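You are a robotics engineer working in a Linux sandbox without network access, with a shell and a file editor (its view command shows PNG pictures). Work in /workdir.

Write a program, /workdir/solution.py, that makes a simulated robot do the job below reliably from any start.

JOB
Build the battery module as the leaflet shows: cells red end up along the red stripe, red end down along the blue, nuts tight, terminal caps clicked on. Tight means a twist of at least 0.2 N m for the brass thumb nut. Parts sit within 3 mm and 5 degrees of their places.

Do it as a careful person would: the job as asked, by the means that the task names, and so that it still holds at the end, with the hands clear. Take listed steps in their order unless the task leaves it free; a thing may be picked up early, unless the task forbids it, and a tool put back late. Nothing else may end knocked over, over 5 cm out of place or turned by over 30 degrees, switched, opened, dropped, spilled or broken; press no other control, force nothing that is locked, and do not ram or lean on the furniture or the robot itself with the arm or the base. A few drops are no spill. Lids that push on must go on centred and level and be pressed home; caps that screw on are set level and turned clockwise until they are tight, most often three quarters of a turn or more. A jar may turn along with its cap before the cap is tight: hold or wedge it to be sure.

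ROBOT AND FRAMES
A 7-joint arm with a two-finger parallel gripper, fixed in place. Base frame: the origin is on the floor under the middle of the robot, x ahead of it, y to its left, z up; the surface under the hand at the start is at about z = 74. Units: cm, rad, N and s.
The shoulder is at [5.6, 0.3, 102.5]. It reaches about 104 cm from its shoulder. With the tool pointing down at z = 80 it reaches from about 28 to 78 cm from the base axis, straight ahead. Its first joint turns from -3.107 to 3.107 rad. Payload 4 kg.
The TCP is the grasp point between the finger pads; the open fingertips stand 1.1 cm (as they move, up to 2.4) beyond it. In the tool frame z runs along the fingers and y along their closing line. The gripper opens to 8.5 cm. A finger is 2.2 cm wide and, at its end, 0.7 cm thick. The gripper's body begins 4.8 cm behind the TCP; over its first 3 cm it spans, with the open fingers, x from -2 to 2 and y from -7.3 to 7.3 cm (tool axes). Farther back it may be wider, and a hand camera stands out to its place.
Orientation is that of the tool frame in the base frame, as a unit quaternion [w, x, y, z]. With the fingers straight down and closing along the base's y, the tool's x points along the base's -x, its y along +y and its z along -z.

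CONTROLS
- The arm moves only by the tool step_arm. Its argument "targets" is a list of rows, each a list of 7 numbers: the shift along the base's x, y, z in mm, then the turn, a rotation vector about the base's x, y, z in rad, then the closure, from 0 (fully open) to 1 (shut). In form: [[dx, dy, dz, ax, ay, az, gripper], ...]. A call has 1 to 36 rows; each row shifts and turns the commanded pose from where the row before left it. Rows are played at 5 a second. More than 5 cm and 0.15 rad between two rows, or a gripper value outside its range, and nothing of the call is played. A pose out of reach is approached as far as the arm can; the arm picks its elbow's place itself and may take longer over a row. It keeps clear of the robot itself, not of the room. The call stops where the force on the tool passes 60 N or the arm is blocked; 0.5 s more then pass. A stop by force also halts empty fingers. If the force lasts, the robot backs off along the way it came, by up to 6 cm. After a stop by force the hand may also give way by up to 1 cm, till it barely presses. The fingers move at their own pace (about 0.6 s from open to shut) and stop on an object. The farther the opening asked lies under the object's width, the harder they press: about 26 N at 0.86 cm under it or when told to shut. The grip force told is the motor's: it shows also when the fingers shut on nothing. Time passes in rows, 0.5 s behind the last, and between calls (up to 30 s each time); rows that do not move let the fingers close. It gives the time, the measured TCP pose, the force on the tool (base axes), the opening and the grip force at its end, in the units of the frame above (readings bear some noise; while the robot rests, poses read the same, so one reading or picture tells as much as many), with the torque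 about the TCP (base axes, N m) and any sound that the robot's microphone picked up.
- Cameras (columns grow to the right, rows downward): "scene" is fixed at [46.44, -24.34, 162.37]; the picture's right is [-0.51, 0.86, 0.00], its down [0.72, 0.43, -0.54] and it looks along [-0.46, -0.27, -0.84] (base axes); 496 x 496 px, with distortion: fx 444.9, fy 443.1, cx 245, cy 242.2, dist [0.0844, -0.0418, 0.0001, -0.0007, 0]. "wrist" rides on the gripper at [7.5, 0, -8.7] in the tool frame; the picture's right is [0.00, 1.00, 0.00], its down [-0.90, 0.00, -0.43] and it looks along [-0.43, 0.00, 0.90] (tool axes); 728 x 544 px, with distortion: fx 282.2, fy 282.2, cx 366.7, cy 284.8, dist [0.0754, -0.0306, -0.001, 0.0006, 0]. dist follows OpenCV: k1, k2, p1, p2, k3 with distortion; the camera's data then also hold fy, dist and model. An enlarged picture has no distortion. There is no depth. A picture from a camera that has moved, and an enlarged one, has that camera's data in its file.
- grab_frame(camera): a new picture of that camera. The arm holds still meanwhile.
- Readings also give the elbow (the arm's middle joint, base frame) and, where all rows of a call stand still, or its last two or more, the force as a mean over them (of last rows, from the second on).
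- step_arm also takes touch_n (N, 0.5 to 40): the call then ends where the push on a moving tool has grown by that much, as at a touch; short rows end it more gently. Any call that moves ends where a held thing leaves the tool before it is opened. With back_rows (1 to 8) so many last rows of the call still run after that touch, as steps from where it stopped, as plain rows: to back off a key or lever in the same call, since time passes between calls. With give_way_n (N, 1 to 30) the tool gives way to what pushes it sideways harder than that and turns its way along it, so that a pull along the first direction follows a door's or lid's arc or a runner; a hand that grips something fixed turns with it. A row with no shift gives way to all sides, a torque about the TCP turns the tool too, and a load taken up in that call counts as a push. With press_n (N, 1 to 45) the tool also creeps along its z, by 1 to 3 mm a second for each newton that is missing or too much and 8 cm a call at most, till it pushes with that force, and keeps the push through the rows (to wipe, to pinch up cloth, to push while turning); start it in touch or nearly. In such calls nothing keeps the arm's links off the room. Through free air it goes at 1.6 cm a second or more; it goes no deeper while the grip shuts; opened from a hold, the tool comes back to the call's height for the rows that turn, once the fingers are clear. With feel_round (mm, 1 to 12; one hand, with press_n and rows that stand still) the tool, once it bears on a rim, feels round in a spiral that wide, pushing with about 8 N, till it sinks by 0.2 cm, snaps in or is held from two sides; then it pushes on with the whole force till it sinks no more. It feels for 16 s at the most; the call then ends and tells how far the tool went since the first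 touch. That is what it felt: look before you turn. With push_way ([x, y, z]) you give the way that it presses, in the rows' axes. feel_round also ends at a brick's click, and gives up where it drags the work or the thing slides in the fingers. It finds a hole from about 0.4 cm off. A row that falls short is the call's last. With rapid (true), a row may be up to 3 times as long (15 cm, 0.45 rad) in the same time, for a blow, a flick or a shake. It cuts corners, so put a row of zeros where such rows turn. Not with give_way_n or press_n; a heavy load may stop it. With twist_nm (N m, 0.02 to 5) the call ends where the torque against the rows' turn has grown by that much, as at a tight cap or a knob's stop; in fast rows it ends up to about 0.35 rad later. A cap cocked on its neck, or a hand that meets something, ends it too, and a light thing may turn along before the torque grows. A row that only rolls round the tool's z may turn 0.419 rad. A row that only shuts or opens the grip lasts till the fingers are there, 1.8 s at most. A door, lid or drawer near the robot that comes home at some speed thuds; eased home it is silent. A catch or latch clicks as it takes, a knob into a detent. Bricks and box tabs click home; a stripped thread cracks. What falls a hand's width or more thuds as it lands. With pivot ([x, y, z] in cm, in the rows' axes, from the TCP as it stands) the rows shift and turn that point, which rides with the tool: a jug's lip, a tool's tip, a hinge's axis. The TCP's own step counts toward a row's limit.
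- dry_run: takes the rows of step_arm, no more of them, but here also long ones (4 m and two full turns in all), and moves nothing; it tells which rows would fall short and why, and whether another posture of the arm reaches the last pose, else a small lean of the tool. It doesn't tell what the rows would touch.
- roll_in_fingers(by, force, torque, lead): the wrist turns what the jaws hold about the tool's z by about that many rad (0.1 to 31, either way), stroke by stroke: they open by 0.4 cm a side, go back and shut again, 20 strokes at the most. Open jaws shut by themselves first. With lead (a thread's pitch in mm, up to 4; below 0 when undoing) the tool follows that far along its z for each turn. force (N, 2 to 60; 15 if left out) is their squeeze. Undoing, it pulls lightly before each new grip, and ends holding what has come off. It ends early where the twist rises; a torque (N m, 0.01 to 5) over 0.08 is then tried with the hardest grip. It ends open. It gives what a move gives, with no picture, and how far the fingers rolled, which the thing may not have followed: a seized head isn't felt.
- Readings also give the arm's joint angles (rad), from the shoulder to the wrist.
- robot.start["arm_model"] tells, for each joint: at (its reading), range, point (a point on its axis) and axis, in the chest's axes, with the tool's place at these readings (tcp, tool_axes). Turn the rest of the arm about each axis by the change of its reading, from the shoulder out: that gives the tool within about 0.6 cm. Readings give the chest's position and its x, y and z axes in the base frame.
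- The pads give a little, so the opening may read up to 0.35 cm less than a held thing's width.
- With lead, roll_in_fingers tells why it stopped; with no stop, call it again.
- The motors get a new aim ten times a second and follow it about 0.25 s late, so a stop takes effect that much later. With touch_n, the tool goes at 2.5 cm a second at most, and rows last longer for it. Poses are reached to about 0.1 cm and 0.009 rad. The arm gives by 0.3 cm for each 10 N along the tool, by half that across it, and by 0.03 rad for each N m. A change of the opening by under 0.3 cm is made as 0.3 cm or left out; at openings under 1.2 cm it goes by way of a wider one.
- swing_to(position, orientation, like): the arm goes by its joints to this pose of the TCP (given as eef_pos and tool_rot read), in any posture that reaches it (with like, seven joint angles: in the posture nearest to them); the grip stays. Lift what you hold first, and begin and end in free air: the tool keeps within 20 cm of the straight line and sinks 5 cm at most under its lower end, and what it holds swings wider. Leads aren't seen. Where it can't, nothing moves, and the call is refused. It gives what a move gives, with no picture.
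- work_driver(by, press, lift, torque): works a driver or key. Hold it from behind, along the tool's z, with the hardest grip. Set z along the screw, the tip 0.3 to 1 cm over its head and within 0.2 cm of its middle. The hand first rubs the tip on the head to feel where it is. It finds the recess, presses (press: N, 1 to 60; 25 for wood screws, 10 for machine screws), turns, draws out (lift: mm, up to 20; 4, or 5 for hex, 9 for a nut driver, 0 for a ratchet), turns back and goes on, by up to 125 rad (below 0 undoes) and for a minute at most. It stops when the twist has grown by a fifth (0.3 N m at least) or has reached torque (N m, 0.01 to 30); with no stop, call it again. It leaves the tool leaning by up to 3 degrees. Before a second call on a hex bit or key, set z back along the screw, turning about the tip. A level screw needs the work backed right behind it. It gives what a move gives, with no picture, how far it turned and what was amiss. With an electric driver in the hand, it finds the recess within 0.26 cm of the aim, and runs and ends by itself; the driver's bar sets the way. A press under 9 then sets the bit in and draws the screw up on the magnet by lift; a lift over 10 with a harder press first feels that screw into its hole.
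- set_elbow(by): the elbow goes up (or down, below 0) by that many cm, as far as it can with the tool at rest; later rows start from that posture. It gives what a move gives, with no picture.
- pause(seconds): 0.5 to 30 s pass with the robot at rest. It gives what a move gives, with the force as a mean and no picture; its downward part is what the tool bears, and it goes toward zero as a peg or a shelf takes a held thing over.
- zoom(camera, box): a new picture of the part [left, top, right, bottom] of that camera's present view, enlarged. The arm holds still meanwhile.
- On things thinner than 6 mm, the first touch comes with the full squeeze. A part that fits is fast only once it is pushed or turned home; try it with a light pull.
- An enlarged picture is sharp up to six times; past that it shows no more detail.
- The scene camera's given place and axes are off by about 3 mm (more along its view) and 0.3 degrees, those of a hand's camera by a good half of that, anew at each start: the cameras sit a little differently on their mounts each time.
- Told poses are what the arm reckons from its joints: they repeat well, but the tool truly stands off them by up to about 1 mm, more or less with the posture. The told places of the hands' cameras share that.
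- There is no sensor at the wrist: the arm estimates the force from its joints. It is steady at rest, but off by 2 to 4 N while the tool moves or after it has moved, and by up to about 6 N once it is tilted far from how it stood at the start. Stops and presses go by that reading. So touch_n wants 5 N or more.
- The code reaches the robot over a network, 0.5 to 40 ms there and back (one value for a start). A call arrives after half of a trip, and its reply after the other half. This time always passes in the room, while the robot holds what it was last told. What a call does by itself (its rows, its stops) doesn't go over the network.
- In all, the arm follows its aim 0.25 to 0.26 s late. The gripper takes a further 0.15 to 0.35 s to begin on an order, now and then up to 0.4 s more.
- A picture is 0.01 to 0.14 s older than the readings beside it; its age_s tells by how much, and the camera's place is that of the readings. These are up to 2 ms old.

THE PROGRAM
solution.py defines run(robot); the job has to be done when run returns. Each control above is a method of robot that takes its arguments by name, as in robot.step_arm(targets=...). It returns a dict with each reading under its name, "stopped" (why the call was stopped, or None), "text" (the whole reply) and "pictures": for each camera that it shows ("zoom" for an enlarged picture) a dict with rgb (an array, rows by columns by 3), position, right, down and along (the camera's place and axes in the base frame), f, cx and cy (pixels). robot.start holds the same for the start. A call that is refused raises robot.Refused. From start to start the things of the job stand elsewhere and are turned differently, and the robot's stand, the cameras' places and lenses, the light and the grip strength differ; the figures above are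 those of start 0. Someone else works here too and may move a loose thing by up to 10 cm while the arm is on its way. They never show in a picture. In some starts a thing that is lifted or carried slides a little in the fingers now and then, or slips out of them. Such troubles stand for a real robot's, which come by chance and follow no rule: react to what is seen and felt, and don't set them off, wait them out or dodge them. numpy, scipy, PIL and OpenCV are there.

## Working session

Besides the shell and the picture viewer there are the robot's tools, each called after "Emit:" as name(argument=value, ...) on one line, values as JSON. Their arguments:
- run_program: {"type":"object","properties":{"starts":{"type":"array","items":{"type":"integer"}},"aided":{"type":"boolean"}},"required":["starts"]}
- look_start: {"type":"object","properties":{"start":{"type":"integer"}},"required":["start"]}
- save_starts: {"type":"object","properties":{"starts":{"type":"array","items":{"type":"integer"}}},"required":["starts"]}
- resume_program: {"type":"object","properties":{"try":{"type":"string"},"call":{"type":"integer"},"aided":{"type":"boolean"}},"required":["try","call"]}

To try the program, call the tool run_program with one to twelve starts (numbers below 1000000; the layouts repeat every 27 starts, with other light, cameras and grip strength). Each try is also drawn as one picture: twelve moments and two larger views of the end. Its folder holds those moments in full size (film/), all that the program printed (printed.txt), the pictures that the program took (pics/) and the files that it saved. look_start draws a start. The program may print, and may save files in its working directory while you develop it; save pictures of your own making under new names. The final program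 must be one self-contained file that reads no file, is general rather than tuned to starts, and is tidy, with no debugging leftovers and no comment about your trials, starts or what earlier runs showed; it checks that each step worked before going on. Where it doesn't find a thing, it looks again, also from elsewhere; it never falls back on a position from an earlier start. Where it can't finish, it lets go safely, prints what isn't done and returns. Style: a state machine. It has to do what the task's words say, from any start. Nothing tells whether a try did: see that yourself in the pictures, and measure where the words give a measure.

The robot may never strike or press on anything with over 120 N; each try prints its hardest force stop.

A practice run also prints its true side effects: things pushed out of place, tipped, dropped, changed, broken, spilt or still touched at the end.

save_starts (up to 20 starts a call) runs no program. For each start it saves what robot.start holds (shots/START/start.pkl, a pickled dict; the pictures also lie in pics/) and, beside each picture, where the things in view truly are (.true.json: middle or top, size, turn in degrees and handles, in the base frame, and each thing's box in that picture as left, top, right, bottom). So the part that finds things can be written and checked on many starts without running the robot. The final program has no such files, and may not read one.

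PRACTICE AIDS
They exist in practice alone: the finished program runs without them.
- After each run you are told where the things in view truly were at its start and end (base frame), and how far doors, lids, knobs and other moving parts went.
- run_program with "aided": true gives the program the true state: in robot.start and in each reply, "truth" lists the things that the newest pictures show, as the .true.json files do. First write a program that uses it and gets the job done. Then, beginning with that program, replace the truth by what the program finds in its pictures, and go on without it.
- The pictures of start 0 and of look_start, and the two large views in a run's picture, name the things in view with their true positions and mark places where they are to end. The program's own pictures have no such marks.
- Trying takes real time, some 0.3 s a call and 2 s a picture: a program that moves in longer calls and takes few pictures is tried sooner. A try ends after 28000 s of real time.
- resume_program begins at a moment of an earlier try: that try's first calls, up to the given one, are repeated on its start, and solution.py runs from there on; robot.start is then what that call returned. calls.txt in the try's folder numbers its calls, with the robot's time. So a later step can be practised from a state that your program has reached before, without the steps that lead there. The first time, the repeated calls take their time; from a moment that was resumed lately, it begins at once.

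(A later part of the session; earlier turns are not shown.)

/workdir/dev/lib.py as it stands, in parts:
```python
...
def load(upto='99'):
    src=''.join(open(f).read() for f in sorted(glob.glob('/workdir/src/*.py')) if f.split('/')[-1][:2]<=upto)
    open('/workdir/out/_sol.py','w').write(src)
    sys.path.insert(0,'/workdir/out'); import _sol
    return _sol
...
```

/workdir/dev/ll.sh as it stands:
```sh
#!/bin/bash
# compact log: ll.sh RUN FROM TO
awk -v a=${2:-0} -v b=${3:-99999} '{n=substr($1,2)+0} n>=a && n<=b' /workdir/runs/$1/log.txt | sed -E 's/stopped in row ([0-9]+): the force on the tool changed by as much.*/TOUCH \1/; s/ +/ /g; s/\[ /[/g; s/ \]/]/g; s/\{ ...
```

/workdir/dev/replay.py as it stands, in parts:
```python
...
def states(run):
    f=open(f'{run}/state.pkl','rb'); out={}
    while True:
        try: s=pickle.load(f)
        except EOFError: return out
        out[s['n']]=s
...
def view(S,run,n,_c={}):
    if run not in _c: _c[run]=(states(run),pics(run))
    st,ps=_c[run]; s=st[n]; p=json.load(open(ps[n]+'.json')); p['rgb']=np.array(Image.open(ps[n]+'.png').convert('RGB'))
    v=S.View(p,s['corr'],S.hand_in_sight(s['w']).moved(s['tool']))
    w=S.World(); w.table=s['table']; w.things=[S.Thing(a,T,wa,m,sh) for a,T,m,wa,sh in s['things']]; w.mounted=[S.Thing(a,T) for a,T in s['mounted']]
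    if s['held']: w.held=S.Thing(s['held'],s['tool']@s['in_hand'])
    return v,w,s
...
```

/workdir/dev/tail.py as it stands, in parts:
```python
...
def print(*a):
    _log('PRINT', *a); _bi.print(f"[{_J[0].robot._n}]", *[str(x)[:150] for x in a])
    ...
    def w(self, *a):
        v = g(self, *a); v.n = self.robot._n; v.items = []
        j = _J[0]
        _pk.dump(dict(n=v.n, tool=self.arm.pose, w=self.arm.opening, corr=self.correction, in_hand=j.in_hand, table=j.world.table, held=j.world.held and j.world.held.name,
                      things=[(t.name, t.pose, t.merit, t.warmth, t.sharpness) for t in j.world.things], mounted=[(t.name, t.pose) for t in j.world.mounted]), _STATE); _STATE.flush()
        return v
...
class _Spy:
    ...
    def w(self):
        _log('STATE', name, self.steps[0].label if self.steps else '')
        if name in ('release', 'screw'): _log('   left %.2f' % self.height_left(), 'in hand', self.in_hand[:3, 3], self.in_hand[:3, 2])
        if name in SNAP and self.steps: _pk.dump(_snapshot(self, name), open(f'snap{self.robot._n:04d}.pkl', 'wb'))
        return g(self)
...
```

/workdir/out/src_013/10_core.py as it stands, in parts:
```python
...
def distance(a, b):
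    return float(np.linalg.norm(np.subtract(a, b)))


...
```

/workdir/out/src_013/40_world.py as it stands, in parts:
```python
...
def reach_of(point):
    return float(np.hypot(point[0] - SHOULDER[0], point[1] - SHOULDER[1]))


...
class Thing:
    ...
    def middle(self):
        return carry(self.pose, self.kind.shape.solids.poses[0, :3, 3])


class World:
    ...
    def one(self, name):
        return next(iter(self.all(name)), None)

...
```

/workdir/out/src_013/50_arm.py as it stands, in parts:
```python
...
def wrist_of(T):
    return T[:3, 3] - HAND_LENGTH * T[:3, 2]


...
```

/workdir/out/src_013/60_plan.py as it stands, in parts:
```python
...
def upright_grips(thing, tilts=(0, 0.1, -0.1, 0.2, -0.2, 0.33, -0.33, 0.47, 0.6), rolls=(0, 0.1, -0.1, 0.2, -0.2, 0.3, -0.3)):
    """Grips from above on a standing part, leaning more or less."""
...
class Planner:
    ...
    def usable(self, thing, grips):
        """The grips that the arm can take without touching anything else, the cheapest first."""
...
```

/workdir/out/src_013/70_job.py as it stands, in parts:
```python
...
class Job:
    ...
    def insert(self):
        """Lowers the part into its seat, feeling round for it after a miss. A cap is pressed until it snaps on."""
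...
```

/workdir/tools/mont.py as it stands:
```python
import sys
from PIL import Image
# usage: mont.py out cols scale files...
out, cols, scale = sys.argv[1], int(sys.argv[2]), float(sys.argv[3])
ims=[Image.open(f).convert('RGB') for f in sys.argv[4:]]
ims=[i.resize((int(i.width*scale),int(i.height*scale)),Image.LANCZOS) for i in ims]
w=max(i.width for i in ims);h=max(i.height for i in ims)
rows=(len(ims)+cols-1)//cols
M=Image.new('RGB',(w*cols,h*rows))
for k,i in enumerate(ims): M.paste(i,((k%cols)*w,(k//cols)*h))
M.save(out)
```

View /workdir/out/m.png

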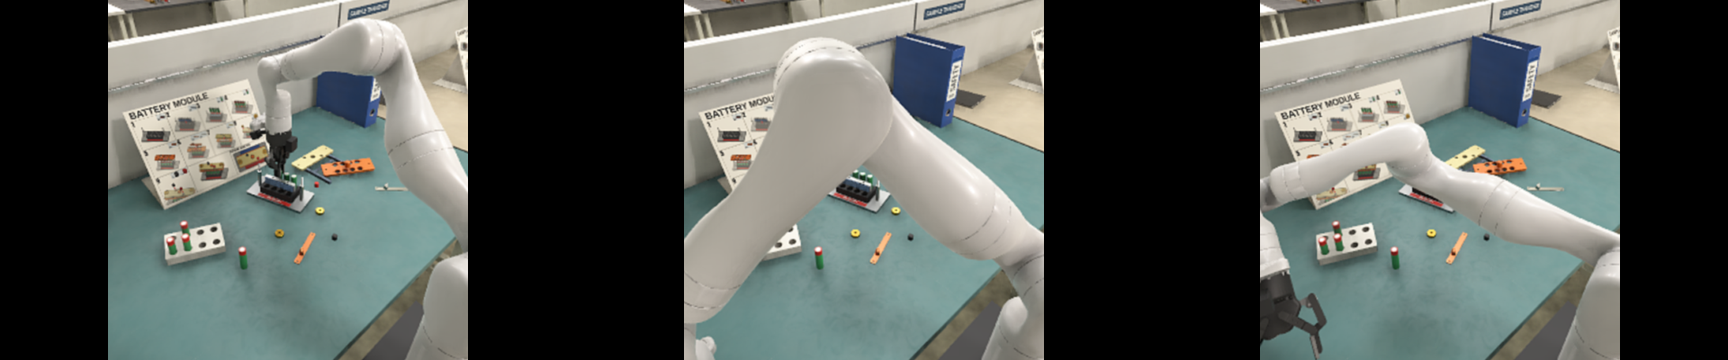

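```bash
cd /workdir && python - <<'E'
import json,glob,sys
sys.path.insert(0,'dev')
from lib import *; import replay
S=load()
for r in sorted(glob.glob('runs/01[23]*')):
    p=json.load(open(r+'/pics/000_scene.json')); print(r[5:],np.round(p['position']),end='; ')
print()
st=replay.states('runs/013_start34')
for n in st:
    if 125<n<185: T=st[n]['tool']; print(n,T[:3,3].round(1),'z',T[:3,2].round(2),'x',T[:3,0].round(2),'wrist',S.wrist_of(T).round(0))
E
ls runs/013_start34/v01[2-8]*.jpg | tr '\n' ' '
```

```text
012_start0 [ 46. -24. 162.]; 012_start10 [ 65.   7. 160.]; 012_start2 [ 38.  26. 155.]; 012_start3 [-58. -82. 225.]; 012_start7 [ 10. -76. 142.]; 012_start9 [-86.  -1. 176.]; 013_start1 [ 23.  28. 164.]; 013_start11 [ 48.  13. 158.]; 013_start12 [ 12. -45. 156.]; 013_start13 [ 49.  17. 162.]; 013_start27 [ 35. -11. 163.]; 013_start29 [ 62.  10. 162.]; 013_start30 [-68. -69. 161.]; 013_start34 [  1.  40. 144.]; 013_start4 [-66. -79. 161.]; 013_start5 [ 35.  41. 168.]; 013_start6 [-28. -54. 149.]; 013_start8 [ 72.  19. 157.]; 
127 [30.9 43.  79.5] z [ 0. -0. -1.] x [ 1.   -0.01  0.  ] wrist [ 31.  43. 110.]
133 [31.  43.  84.9] z [ 0.01 -0.   -1.  ] x [ 1.   -0.    0.01] wrist [ 31.  43. 116.]
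136 [33.4 42.4 84.9] z [-0.82  0.01 -0.57] x [-0.57  0.01  0.82] wrist [ 59.  42. 103.]
139 [33.4 42.5 76.4] z [-0.82  0.   -0.57] x [-0.57  0.    0.82] wrist [59. 42. 94.]
146 [32.4 42.7 82.4] z [-0.5  -0.28 -0.82] x [ 0.71  0.4  -0.58] wrist [ 48.  52. 108.]
152 [32.4 42.8 85.1] z [-0.49 -0.29 -0.83] x [ 0.72  0.4  -0.56] wrist [ 47.  52. 111.]
154 [31.  42.2 86.4] z [ 0.  0. -1.] x [0.71 0.7  0.  ] wrist [ 31.  42. 117.]
157 [31.  42.1 81.4] z [ 0.  0. -1.] x [0.72 0.7  0.  ] wrist [ 31.  42. 112.]
161 [31.  42.1 88.2] z [ 0.  0. -1.] x [0.72 0.7  0.  ] wrist [ 31.  42. 119.]
163 [38.5 40.1 84.8] z [-0.79  0.21 -0.58] x [-0.56  0.15  0.82] wrist [ 63.  34. 103.]
166 [38.5 40.1 76.5] z [-0.79  0.21 -0.57] x [-0.55  0.14  0.82] wrist [63. 34. 94.]
170 [35.8 42.6 82.6] z [ 0.08 -0.57 -0.82] x [-0.13  0.81 -0.58] wrist [ 33.  60. 108.]
174 [38.7 38.6 82.5] z [-0.67  0.09 -0.73] x [ 0.73 -0.09 -0.68] wrist [ 59.  36. 105.]
180 [38.5 38.6 85. ] z [-0.67  0.08 -0.74] x [ 0.73 -0.1  -0.68] wrist [ 59.  36. 108.]
182 [36.  39.1 86.4] z [ 0. -0. -1.] x [0.93 0.38 0.  ] wrist [ 36.  39. 117.]
runs/013_start34/v0122.jpg runs/013_start34/v0127.jpg runs/013_start34/v0133.jpg runs/013_start34/v0136.jpg runs/013_start34/v0139.jpg runs/013_start34/v0146.jpg runs/013_start34/v0152.jpg runs/013_start34/v0154.jpg runs/013_start34/v0157.jpg runs/013_start34/v0161.jpg runs/013_start34/v0163.jpg runs/013_start34/v0166.jpg runs/013_start34/v0170.jpg runs/013_start34/v0174.jpg runs/013_start34/v0180.jpg runs/013_start34/v0182.jpg runs/013_start34/v0185.jpg runs/013_start34/v0189.jpg 
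```

```bash
cd /workdir && python tools/mont.py out/m.png 3 0.7 runs/013_start34/v0007.jpg runs/013_start34/v0133.jpg runs/013_start34/v0154.jpg; W=260 dev/ll.sh 013_start34 143 150 | grep -v fit | cut -c1-230
```

```text
[143 234s] 30r [-2.315 0.687 -1.185] p [31.26, 43.69, 85.72] F [-0.7, 0.4, -0.6] w 1.84 j37 -0.5 0.2 stopped in row 30: the arm was blocked; the commanded pose is now the measured one 
[143 241s] PRINT Setback in set_down: stopped in row 30: the arm was blocked; the commanded pose is now the measured one
[143 241s] STATE recover cell 4 on the blue side
[144 241s] 2r [0. 0. 5.278] p [31.24, 43.8, 91.22] F [-1.5, 0.4, -1.0] w 1.84 j37 -0.5 0.2 
[144 242s] STATE set_down cell 4 on the blue side
[145 242s] 18r [1.136 -0.969 -8.634] p [32.38, 42.74, 82.43] F [0.1, 0.1, 0.7] w 1.84 j37 -0.4 -0.5 
[146 246s] update 146 0.5s gone ['leaflet[13.1 37.2]'] new ['leaflet[13.3 49.6]'] missing {}
[147 246s] 1r [-0.001 0.002 -2.245] p [32.32, 42.81, 80.21] F [0.2, 0.7, 0.9] w 1.84 j37 -0.4 -0.5 
[148 247s] 5r [0.031 -0.025 -0.901] T6 p [32.42, 42.85, 79.5] F [0.0, 0.3, 4.8] w 1.84 j37 -0.4 -0.5 
[149 249s] 2r [0. 0. 0.] p [32.41, 42.85, 79.51] F [0.0, 0.7, 1.0] w 2.84 j37 -0.4 -0.5 
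[150 251s] 2r [0. 0. 5.805] p [32.45, 42.77, 85.14] F [-0.8, 0.0, 0.4] w 2.84 j37 -0.4 -0.5 
```

View /workdir/out/m.png

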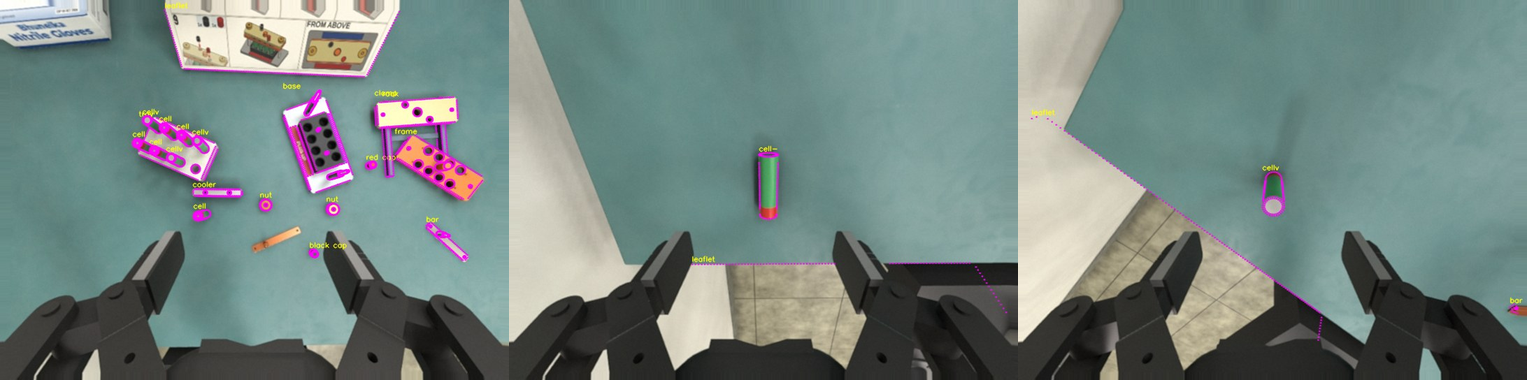

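```bash
cd /workdir
grep -h "update" runs/013_*/log.txt | grep -v "gone \[\] new \[\]" | awk '{n=substr($1,2)+0} n>12' | grep "leaflet\|tray\|rack\|base" | sed -E 's/ +/ /g' | cut -c1-130 | head -14; python - <<'E'
import sys; sys.path.insert(0,'dev')
from lib import *; import replay
S=load(); v,w,s=replay.view(S,'runs/013_start13',max(replay.states('runs/013_start13')))
P=S.Planner(w,None); b=w.one('base'); print([(t.name,t.middle[:2].round(0)) for t in w.things if t.name!='cell'])
print(S.reach_of(b.middle),[(round(c,2)) for g,c in P.usable(b,S.upright_grips(b,tilts=(0,0.1,-0.1,0.2,0.3)))])
for g in S.upright_grips(b,tilts=(0,0.3,.47,.6)): print(round(S.distance(S.wrist_of(g.tool),S.SHOULDER),1),end=' ')
E
```

```text
[99 158s] update 99 1.0s gone ['rack[ 70.4 -29.8]'] new ['rack[ 69.4 -30.6]'] missing {}
[105 167s] update 105 1.2s gone ['rack[ 69.4 -30.6]'] new ['rack[ 70.3 -29.7]'] missing {}
[260 438s] update 260 0.4s gone ['rack[ 30.8 -75.8]'] new ['rack[ 29.8 -74.8]'] missing {}
[267 453s] update 267 0.6s gone ['rack[ 29.8 -74.8]'] new ['rack[ 30.8 -75.6]'] missing {}
[402 1108s] update 402 0.3s gone ['leaflet[ 63.1 -68.4]'] new ['leaflet[ 54.1 -77.3]'] missing {}
[337 503s] update 337 0.4s gone ['leaflet[ 70.2 -60.2]'] new ['leaflet[ 69.3 -61.3]'] missing {}
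[119 195s] update 119 0.4s gone ['leaflet[89.3 -5.5]'] new ['leaflet[13. 27.9]'] missing {}
[133 216s] update 133 0.8s gone ['leaflet[13. 27.9]'] new ['leaflet[13.1 37.2]'] missing {}
[146 246s] update 146 0.5s gone ['leaflet[13.1 37.2]'] new ['leaflet[13.3 49.6]'] missing {}
[152 253s] update 152 0.5s gone ['leaflet[13.3 49.6]'] new ['leaflet[13.3 41.9]'] missing {}
[161 266s] update 161 0.8s gone ['leaflet[13.1 41.7]'] new ['leaflet[13.2 47.2]', 'cell[36.4 40.7]'] missing {}
[182 309s] update 182 0.6s gone ['leaflet[13.2 47.2]'] new ['leaflet[13.2 45.3]'] missing {}
[189 322s] update 189 1.3s gone ['leaflet[13.2 45.3]'] new ['leaflet[89.2 -5.5]'] missing {}
[256 430s] update 256 1.3s gone ['leaflet[89.2 -5.5]'] new ['leaflet[13.4 21.7]'] missing {'bar': 1}
[('leaflet', array([ 72., -69.])), ('base', array([ 57., -53.])), ('clamp', array([ 38., -66.])), ('tray', array([ 56., -32.])), ('bar', array([ 23., -49.])), ('bar', array([ 27., -62.])), ('cooler', array([ 78., -40.])), ('nut', array([ 47., -41.])), ('nut', array([ 31., -41.])), ('red cap', array([ 42., -48.])), ('black cap', array([ 38., -51.]))]
73.24310169967063 [np.float64(1.28), np.float64(1.53), np.float64(1.56), np.float64(1.7), np.float64(1.9), np.float64(2.31), np.float64(2.33), np.float64(2.73)]
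73.5 73.5 70.6 76.4 76.4 70.6 70.0 77.8 66.9 80.6 73.0 75.1 68.5 80.5 65.3 83.2 71.6 77.9 67.7 82.5 64.5 85.2 70.9 80.0 
```

```bash
cd /workdir && wc -l src/*
```

```text
   234 src/10_core.py
   306 src/20_shapes.py
   315 src/30_vision.py
   244 src/40_world.py
   220 src/50_arm.py
   318 src/60_plan.py
   581 src/70_job.py
  2218 total
```

```bash
cd /workdir && cat src/10_core* src/20_shapes*
```

```text
"""Builds the battery module of the leaflet with one arm and its cameras.

Lengths are in cm, angles in rad, forces in N. A pose is a 4x4 matrix.

Parts are found by their colours and measured by fitting their edges. Each one is
taken with a grip that suits both its present and its final place, measured again
in the fingers, lowered by touch and checked in a picture.
"""
import functools
import itertools
import re
from dataclasses import dataclass, replace

import cv2
import numpy as np
from scipy.optimize import least_squares
from scipy.spatial.transform import Rotation

UP = np.array([0.0, 0.0, 1.0])
NOMINAL_TABLE = 74.0


# ---------------------------------------------------------------- poses and solids

def turn(vector):
    return Rotation.from_rotvec(vector).as_matrix()


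def turn_vector(matrix):
    return Rotation.from_matrix(matrix).as_rotvec()


def pose(place=(0, 0, 0), axes=None):
    result = np.eye(4)
    result[:3, 3] = place
    if axes is not None:
        result[:3, :3] = axes
    return result


def at(x=0.0, y=0.0, z=0.0, yaw=0.0):
    return pose((x, y, z), turn(UP * yaw))


def about_x(angle):
    return pose(axes=turn([angle, 0, 0]))


def about_y(angle):
    return pose(axes=turn([0, angle, 0]))


def inverse(T):
    return pose(-T[:3, :3].T @ T[:3, 3], T[:3, :3].T)


def carry(T, points):
    return np.asarray(points) @ T[:3, :3].T + T[:3, 3]


def shifted(T, shift):
    return pose(T[:3, 3] + shift, T[:3, :3])


def yaw_of(T):
    return np.arctan2(T[1, 0], T[0, 0])


def wrap(angle):
    return (angle + np.pi) % (2 * np.pi) - np.pi


def unit(vectors):
    vectors = np.asarray(vectors, float)
    return vectors / np.maximum(np.linalg.norm(vectors, axis=-1, keepdims=True), 1e-9)


def distance(a, b):
    return float(np.linalg.norm(np.subtract(a, b)))


def angle_between(a, b):
    return float(np.arccos(np.clip(unit(a) @ unit(b), -1, 1)))


def lean_between(A, B):
    """Angle by which two poses are turned against each other."""
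    return float(np.linalg.norm(turn_vector(B[:3, :3] @ A[:3, :3].T)))


def blend(A, B, share):
    """The pose at this share of the way from A to B."""
    spin = turn_vector(B[:3, :3] @ A[:3, :3].T)
    return pose(A[:3, 3] + share * (B[:3, 3] - A[:3, 3]), turn(share * spin) @ A[:3, :3])


def shortest_turn(a, b):
    """Rotation vector that takes direction a to direction b."""
    return unit(np.cross(a, b)) * angle_between(a, b)


def ramp(values, zero, one):
    return np.clip((values - zero) / (one - zero), 0, 1)


class Solids:
    """A set of boxes and cylinders (round about their own z)."""

    def __init__(self, poses=(), halves=(), rounds=()):
        self.poses = np.reshape(poses, (-1, 4, 4)).astype(float)
        self.halves = np.reshape(halves, (-1, 3)).astype(float)
        self.rounds = np.array(rounds, bool)

    def __add__(self, other):
        return Solids(np.concatenate([self.poses, other.poses]),
                      np.concatenate([self.halves, other.halves]),
                      np.concatenate([self.rounds, other.rounds]))

    def __iter__(self):
        return zip(self.poses, self.halves, self.rounds)

    @staticmethod
    def box(low, high, is_round=False):
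        return Solids(pose(np.add(low, high) / 2), np.abs(np.subtract(high, low)) / 2, [is_round])

    def moved(self, T):
        return Solids(T @ self.poses, self.halves, self.rounds)

    def hulls(self, grow=0.0):
        """Corner points of each solid."""
        angles = np.arange(12) * np.pi / 6
        disc = [(np.cos(a), np.sin(a), z) for a in angles for z in (-1, 1)]
        cube = list(itertools.product((-1, 1), repeat=3))
        return [carry(T, np.array(disc if is_round else cube) * (half + grow)) for T, half, is_round in self]

    def skin(self, pitch):
        """Points spread over the surfaces."""
        points = []
        for T, half, is_round in self:
            axes = [np.linspace(-1, 1, int(np.ceil(2 * h / pitch)) + 1) for h in half]
            grid = np.stack(np.meshgrid(*axes), -1).reshape(-1, 3)
            grid = grid[np.abs(grid).max(1) > 0.999]
            if is_round:
                grid[:, :2] /= np.maximum(1, np.linalg.norm(grid[:, :2], axis=1, keepdims=True))
            points.append(carry(T, grid * half))
        return np.concatenate(points)

    def gap(self, points, limit=5.0):
        """Distance of each point from the nearest solid (negative inside), up to limit."""
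        flat = np.reshape(points, (-1, 3))
        low, high = flat.min(0) - limit, flat.max(0) + limit
        gaps = np.full(len(flat), limit)
        for T, half, is_round in self:
            extent = np.abs(T[:3, :3]) @ half
            if np.any(T[:3, 3] + extent < low) or np.any(T[:3, 3] - extent > high):
                continue
            local = np.abs((flat - T[:3, 3]) @ T[:3, :3])
            if is_round:
                out = np.c_[np.hypot(local[:, 0], local[:, 1]) - half[0], local[:, 2] - half[2]]
            else:
                out = local - half
            gaps = np.minimum(gaps, np.linalg.norm(np.maximum(out, 0), axis=1) + np.minimum(out.max(1), 0))
        return gaps.reshape(np.shape(points)[:-1])

    def crossed(self, starts, ends, grow=-0.03):
        """Which of the segments pass through a solid."""
        starts, ends = np.broadcast_arrays(starts, ends)
        hit = np.zeros(len(starts), bool)
        for T, half, is_round in self:
            half = np.maximum(half + grow, 0.01)
            origin = (starts - T[:3, 3]) @ T[:3, :3]
            way = (ends - starts) @ T[:3, :3]
            way[np.abs(way) < 1e-9] = 1e-9
            near, far = (-half * np.sign(way) - origin) / way, (half * np.sign(way) - origin) / way
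            enter, leave = np.maximum(near.max(1), 0), np.minimum(far.min(1), 1)
            if is_round:
                speed = (way[:, :2] ** 2).sum(1)
                closest = -(origin[:, :2] * way[:, :2]).sum(1) / speed
                along = np.clip(closest, enter, np.maximum(enter, leave))
                inside = ((origin[:, :2] + along[:, None] * way[:, :2]) ** 2).sum(1) < half[0] ** 2
                hit |= (enter < leave) & inside
            else:
                hit |= enter < leave
        return hit


# ---------------------------------------------------------------- the hand's body

FULL_OPENING = 8.52
CAMERA = (7.5, 0.0, -8.7)


def tip_depth(opening):
    """How far the fingertips stand beyond the TCP."""
    return 2.45 - 0.0237 * (opening - 1) ** 2


def finger_solids(opening):
    tip, inner = tip_depth(opening), opening / 2
    solids = Solids()
    for side in (1, -1):
        solids += Solids.box((-1.1, side * inner, tip - 0.7), (1.1, side * (inner + 0.7), tip))
        solids += Solids.box((-1.1, side * inner, tip - 4.2), (1.1, side * (inner + 1.35), tip - 0.7))
    return solids


def knuckle_solids(opening):
    tip, inner = tip_depth(opening), opening / 2
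    solids = Solids.box((-2.0, -min(inner + 5.6, 7.3), -8.0), (2.0, min(inner + 5.6, 7.3), -4.8))
    for side in (1, -1):
        solids += Solids.box((-1.9, side * max(inner - 1.0, 0), -4.8),
                             (1.9, side * min(inner + 3.6, 7.3), tip - 4.0))
    return solids


def hand_in_sight(opening):
    """The parts of the hand that the wrist camera sees."""
    tip, inner = tip_depth(opening), opening / 2
    solids = finger_solids(opening) + palm_solids() + Solids.box((-2.0, -4.0, -9.0), (2.0, 4.0, -5.5))
    for side in (1, -1):
        solids += Solids.box((-1.4, side * (inner + 0.1), -5.5), (1.4, side * min(inner + 3.2, 7.3), tip - 4.7))
        solids += Solids.box((-1.9, side * min(inner + 0.1, 2.6), -9.0), (1.9, side * min(inner + 4.1, 7.6), -4.8))
    return solids


def palm_solids():
    return Solids.box((-3.8, -4.3, -14.0), (3.8, 4.3, -7.8))


def wrist_solids():
    return (Solids.box((3.8, -2.6, -12.5), (10.3, 2.6, -8.0))
            + Solids.box((3.5, -4.7, -18.0), (8.6, 4.7, -13.5))
            + Solids.box((-6.1, -2.6, -12.5), (-3.5, 2.6, -8.0))
            + Solids.box((-4.7, -4.7, -35.0), (4.7, 4.7, -14.0), True))


# ---------------------------------------------------------------- the parts

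SOCKETS = [(x, y) for y in (1.8, -1.8) for x in (-3.9, -1.3, 1.3, 3.9)]
TRAY_HOLES = [(x, y) for y in (2.4, -2.4) for x in (-5.4, -1.8, 1.8, 5.4)]
CELL_LENGTH, CELL_RADIUS = 6.5, 0.9
POST_X, POST_TOP = 7.6, 10.0
RED_END_DOWN = at(z=CELL_LENGTH) @ about_x(np.pi)


def sphere_directions(count):
    index = np.arange(count) + 0.5
    z, angle = 1 - 2 * index / count, index * np.pi * (3 - np.sqrt(5))
    return np.c_[np.sqrt(1 - z * z) * np.cos(angle), np.sqrt(1 - z * z) * np.sin(angle), z]


DIRECTIONS = sphere_directions(400)


def circle(x, y, z, radius, count):
    angles = (np.arange(count) + 0.5) * 2 * np.pi / count
    return np.c_[x + radius * np.cos(angles), y + radius * np.sin(angles), np.full(count, z)]


def lattice(xs, ys, zs):
    return np.stack(np.meshgrid(xs, ys, zs), -1).reshape(-1, 3).astype(float)


def border(length, width, z, pitch, corner=0.0):
    """Points along the sides of a rectangle, and the sides' directions."""
    xs, ys = (np.linspace(corner - size / 2, size / 2 - corner, max(3, int(size / pitch)))
              for size in (length, width))
    long_sides, ends = lattice(xs, (-width / 2, width / 2), z), lattice((-length / 2, length / 2), ys, z)
    ways = [(1, 0, 0)] * len(long_sides) + [(0, 1, 0)] * len(ends)
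    return np.vstack([long_sides, ends]), np.array(ways, float)


class Shape:
    """What a part looks like: solids, edges, round walls and patches of colour."""

    def __init__(self):
        self.solids = Solids()
        self.edges = np.zeros((0, 7))        # point, direction, weight
        self.walls = []                      # pose, radius and length of each cylinder
        self.patches = []                    # colour, points, whether they lie beside the part
        self._sight = None

    def add_edges(self, points, ways, weight):
        self.edges = np.vstack([self.edges, np.c_[points, ways, np.full(len(points), weight)]])

    def ring(self, x, y, z, radius, weight=1.0):
        points = circle(x, y, z, radius, 16 if radius < 0.5 else 28)
        self.add_edges(points, np.cross(UP, unit(points - (x, y, z))), weight)

    def outline(self, length, width, z, corner, y=0.0, weight=1.0):
        points, ways = border(length, width, z, 0.4, corner)
        self.add_edges(points + (0, y, 0), ways, weight)

    def slab(self, length, width, bottom, top, corner):
        self.solids += Solids.box((-length / 2, -width / 2, bottom), (length / 2, width / 2, top))
        self.outline(length, width, top, corner)
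        self.outline(length, width, bottom, corner, weight=0.4)

    def rod(self, x, y, bottom, top, radius, top_radius=None):
        chamfer = 0.0 if top_radius is None else radius - top_radius
        self.solids += Solids.box((x - radius, y - radius, bottom), (x + radius, y + radius, top - chamfer), True)
        self.walls.append((at(x, y, bottom), radius, top - chamfer - bottom))
        self.ring(x, y, top, radius - chamfer)
        self.ring(x, y, bottom, radius, 0.4)

    def paint(self, colour, *points):
        self.patches.append((colour, np.vstack(points), False))

    def surround(self, *points, colour='ground'):
        self.patches.append((colour, np.vstack(points), True))

    def include(self, other, T):
        """Adds another part's solids and edges."""
        self.solids += other.solids.moved(T)
        self.edges = np.vstack([self.edges, np.c_[carry(T, other.edges[:, :3]),
                                                  other.edges[:, 3:6] @ T[:3, :3].T, other.edges[:, 6]]])
        self.walls += [(T @ place, radius, length) for place, radius, length in other.walls]

    def edges_from(self, eye):
        """The fixed edges and the outlines of the round walls, as seen from eye."""
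        edges = [self.edges]
        for T, radius, length in self.walls:
            x, y, _ = carry(inverse(T), eye)
            if np.hypot(x, y) > 1.3 * radius:
                heights = np.linspace(0.12, 0.88, max(3, int(length / 0.22))) * length
                for side in (1, -1):
                    angle = np.arctan2(y, x) + side * np.arccos(radius / np.hypot(x, y))
                    points = carry(T, lattice(radius * np.cos(angle), radius * np.sin(angle), heights))
                    edges.append(np.c_[points, np.tile([*T[:3, 2], 1.0], (len(points), 1))])
        return np.vstack(edges)

    @property
    def spots(self):
        return np.vstack([points for _, points, _ in self.patches])

    @property
    def sight(self):
        """For each of DIRECTIONS, which spots show their colour."""
        if self._sight is None:
            columns = []
            for _, points, beside in self.patches:
                starts, rays = np.tile(points, (len(DIRECTIONS), 1)), np.repeat(DIRECTIONS * 60, len(points), 0)
                if beside:
                    hidden = self.solids.crossed(starts - rays, starts + rays, 0.2)
                else:
                    hidden = self.solids.crossed(starts + rays / 120, starts + rays, 0.15)
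                columns.append(~hidden.reshape(len(DIRECTIONS), -1))
            self._sight = np.hstack(columns)
        return self._sight


def away_from(points, holes, radius):
    return points[np.all(np.linalg.norm(points[:, None, :2] - np.array(holes), axis=2) > radius, axis=1)]


def spread(half, count):
    return np.linspace(-half, half, count)


def base_shape():
    shape = Shape()
    shape.slab(19.6, 10.0, 0, 1.2, 1.0)
    shape.slab(11.6, 6.2, 1.2, 3.6, 0.6)
    for x, y in SOCKETS:
        shape.ring(x, y, 3.47, 0.93, 0.6)
    for side in (1, -1):
        shape.outline(11.6, 1.4, 1.2, 0.15, y=4.0 * side)
        shape.rod(2.6 * side, 0, 3.6, 4.5, 0.29, 0.2)
        shape.rod(POST_X * side, 0, 1.2, 7.0, 0.6)
        shape.rod(POST_X * side, 0, 7.0, POST_TOP, 0.3, 0.2)
    shape.paint('dark', lattice(spread(5.3, 7), (-2.6, -1.0, 1.0, 2.6), 3.6))
    shape.paint('metal', lattice((-9.1, -6.6, 6.6, 9.1), (-4.3, -2.2, 2.2, 4.3), 1.2))
    stripe = lattice((-5.2, -4.4, -3.6, 3.6, 4.4, 5.2), (3.75, 4.3), 1.2)
    shape.paint('blue', stripe)
    shape.paint('red', stripe * (1, -1, 1))
    shape.surround(border(21.0, 11.4, (0.1, 1.2), 2.5)[0])
    return shape


def cooler_shape():
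    shape = Shape()
    shape.slab(10.4, 1.3, 0, 2.6, 0.3)
    shape.solids += Solids.box((-5.0, -0.8, 0.1), (5.0, 0.8, 2.5))
    for side in (1, -1):
        shape.ring(2.6 * side, 0, 2.6, 0.42, 2.0)
        shape.ring(2.6 * side, 0, 2.48, 0.3, 0.5)
        for z in (0.1, 2.5):
            points = lattice(spread(4.7, 24), 0.8 * side, z)
            shape.add_edges(points, np.tile((1.0, 0, 0), (len(points), 1)), 0.5)
    shape.paint('metal', lattice((-4.8, -3.8, -1.4, 0, 1.4, 3.8, 4.8), (-0.3, 0.3), 2.6))
    shape.surround(border(11.4, 2.6, (0.1, 2.6), 1.3)[0])
    return shape


def cell_shape():
    shape = Shape()
    shape.rod(0, 0, 0, CELL_LENGTH, CELL_RADIUS)
    shape.edges[:, 6] = 1.0
    shape.ring(0, 0, CELL_LENGTH, 0.66)
    shape.ring(0, 0, CELL_LENGTH, 0.405, 0.5)
    shape.ring(0, 0, 0, 0.736)
    shape.paint('green', *(circle(0, 0, z, CELL_RADIUS, 8) for z in (0.5, 1.4, 2.6, 3.8)))
    shape.paint('not red', circle(0, 0, 0, 0.8, 8))
    shape.paint('red', circle(0, 0, 6.0, CELL_RADIUS, 10), circle(0, 0, CELL_LENGTH, 0.78, 10))
    shape.paint('not cell', circle(0, 0, 0, 0.35, 6), circle(0, 0, CELL_LENGTH, 0.3, 6))
    shape.surround(*(circle(0, 0, z, 1.35, 10) for z in (0, 3.25, CELL_LENGTH)), colour='not cell')
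    return shape


def frame_shape():
    shape = Shape()
    shape.slab(17.6, 6.0, 0, 0.9, 0.7)
    shape.rod(0, 0, 0.9, 3.2, 0.85, 0.75)
    for x, y in SOCKETS:
        shape.ring(x, y, 0.9, 0.95)
    for side in (1, -1):
        shape.ring(POST_X * side, 0, 0.9, 0.32, 2.0)
    top = lattice(spread(8.2, 12), (-2.5, -0.4, 0.4, 2.5), 0.9)
    shape.paint('orange', away_from(away_from(top, SOCKETS, 1.25), [(-POST_X, 0), (POST_X, 0)], 0.65))
    shape.surround(border(18.8, 7.2, (0, 0.9), 2.0)[0])
    return shape


def bar_shape():
    shape = Shape()
    shape.slab(11.6, 1.55, 0, 0.3, 0.4)
    shape.rod(2.6, 0, 0.3, 1.6, 0.6, 0.52)
    shape.rod(2.6, 0, 1.6, 2.6, 0.3, 0.2)
    for side in (1, -1):
        shape.ring(5.2 * side, 0, 0.3, 0.235, 2.0)
    shape.paint('bar', away_from(lattice(spread(5.4, 12), (-0.45, 0.45), 0.3), [(2.6, 0)], 0.8))
    shape.surround(border(12.5, 2.45, 0.15, 1.0)[0])
    return shape


def clamp_shape():
    shape = Shape()
    shape.slab(17.6, 5.4, 0, 0.8, 0.7)
    shape.ring(0, 0, 0.8, 0.955)
    for side in (1, -1):
        shape.ring(2.6 * side, -1.8 * side, 0.8, 0.645)
        shape.ring(POST_X * side, 0, 0.8, 0.31, 2.0)
    holes = [(0, 0), (2.6, -1.8), (-2.6, 1.8), (POST_X, 0), (-POST_X, 0)]
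    shape.paint('yellow', away_from(lattice(spread(8.2, 10), (-2.2, 0, 2.2), 0.8), holes, 1.2))
    shape.surround(border(18.8, 6.6, (0, 0.8), 2.0)[0])
    return shape


def nut_shape():
    shape = Shape()
    shape.rod(0, 0, 0.48, 1.4, 1.275, 1.205)
    shape.solids += Solids.box((-0.9, -0.9, 0), (0.9, 0.9, 1.4), True)
    shape.ring(0, 0, 1.315, 1.275, 0.4)
    shape.ring(0, 0, 1.4, 0.347, 2.0)
    shape.paint('yellow', *(circle(0, 0, z, r, 10) for z, r in ((1.4, 0.9), (0.9, 1.29), (0, 0.6))))
    shape.surround(circle(0, 0, 0.2, 1.75, 14), circle(0, 0, 1.4, 1.75, 14))
    return shape


def cap_shape(colour):
    shape = Shape()
    shape.rod(0, 0, 0, 1.5, 0.75, 0.6)
    shape.ring(0, 0, 1.35, 0.75, 0.7)
    shape.paint(colour, circle(0, 0, 1.5, 0.4, 8), circle(0, 0, 0.5, 0.75, 10), circle(0, 0, 1.0, 0.75, 10),
                circle(0, 0, 0, 0.55, 8))
    shape.surround(circle(0, 0, 0, 1.2, 12), circle(0, 0, 1.4, 1.2, 12))
    return shape


def tray_shape():
    shape = Shape()
    shape.slab(14.8, 8.8, 0, 2.4, 0.6)
    for x, y in TRAY_HOLES:
        shape.ring(x, y, 2.4, 0.97, 0.5)
    top = lattice((-6.9, -3.6, 0, 3.6, 6.9), (-3.9, -1.3, 0, 1.3, 3.9), 2.4)
    shape.paint('tray or cell', top)
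    shape.paint('metal', top)
    shape.surround(border(16.0, 10.0, (0, 2.4), 2.0)[0], colour='ground or cell')
    return shape


def rack_shape():
    shape = Shape()
    shape.solids += Solids.box((-6.2, -0.6, 0), (6.2, 0.6, 0.8))
    for side in (1, -1):
        rail = Shape()
        rail.slab(0.95, 16.8, 0, 1.2, 0.2)
        shape.include(rail, at(6.2 * side))
    shape.paint('blue', lattice((-6.2, 6.2), spread(7.8, 11), 1.2))
    shape.paint('blue', lattice(spread(4.8, 7), 0, 0.8))
    shape.surround(lattice((-7.5, -4.9, 4.9, 7.5), (-7.5, -5, -2.5, 2.5, 5, 7.5), 0.6),
                   lattice((-6.2, 6.2), (-9.2, 9.2), 0.6), lattice((-3, 0, 3), (-1.5, 1.5), 0.4), colour='table')
    return shape


def leaflet_shape():
    """The stand with the leaflet. Its origin is the middle of the front foot; it leans toward +y."""
    face = Shape()
    face.solids += Solids.box((-21.2, 0, -0.4), (21.2, 29.7, 0))
    face.outline(42.4, 29.7, 0, 0.5, y=14.85)
    lean = about_x(1.1)
    shape = Shape()
    shape.include(face, lean)
    shape.solids += Solids.box((-21.2, 6.0, 0), (21.2, 19.0, 11.0))
    shape.paint('not table', carry(lean, lattice(spread(20.0, 11), (0.9, 5.0, 12.0), 0)))
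    shape.paint('paper', carry(lean, lattice(spread(20.0, 14), (0.6, 2.0), 0)))
    shape.surround(lattice(spread(20.0, 14), -1.0, 0))
    shape.surround(lattice((-22.6, 22.6), (0, 0.7, 1.5), 0))
    return shape


@dataclass(frozen=True)
class Kind:
    shape: Shape
    count: int
    seed: tuple             # colour by which it is sought, and the heights at which that shows
    rests: tuple            # the poses in which it can stand or lie on the table
    span: float             # turn about the vertical after which it looks the same
    radius: float


def on_side(radius):
    return at(z=radius) @ about_y(np.pi / 2)


UPRIGHT = np.eye(4)
KINDS = {
    'leaflet': Kind(leaflet_shape(), 1, ('paper', (0.0,)), (UPRIGHT,), 2 * np.pi, 22.0),
    'base': Kind(base_shape(), 1, ('dark', (3.6,)), (UPRIGHT,), 2 * np.pi, 11.0),
    'frame': Kind(frame_shape(), 1, ('orange', (1.5,)), (at(z=0.6),), np.pi, 9.3),
    'clamp': Kind(clamp_shape(), 1, ('yellow', (2.0,)), (at(z=1.2),), np.pi, 9.2),
    'tray': Kind(tray_shape(), 1, ('tray or cell', (2.4,)), (UPRIGHT,), np.pi, 8.6),
    'cell': Kind(cell_shape(), 8, ('cell', (0.9, 3.5, 6.5)), (UPRIGHT, RED_END_DOWN, on_side(0.9)), 0.0, 0.9),
    'cooler': Kind(cooler_shape(), 1, ('metal', (2.6,)), (UPRIGHT,), np.pi, 5.3),
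    'bar': Kind(bar_shape(), 2, ('bar', (0.3,)), (UPRIGHT,), np.pi, 5.9),
    'nut': Kind(nut_shape(), 2, ('yellow', (1.4,)), (UPRIGHT,), 0.0, 1.3),
    'red cap': Kind(cap_shape('red'), 1, ('red', (1.3,)), (UPRIGHT,), 0.0, 0.75),
    'black cap': Kind(cap_shape('dark'), 1, ('dark', (1.3,)), (UPRIGHT,), 0.0, 0.75),
    'rack': Kind(rack_shape(), 1, ('blue', (0.8,)), (UPRIGHT,), np.pi, 10.5),
}
```

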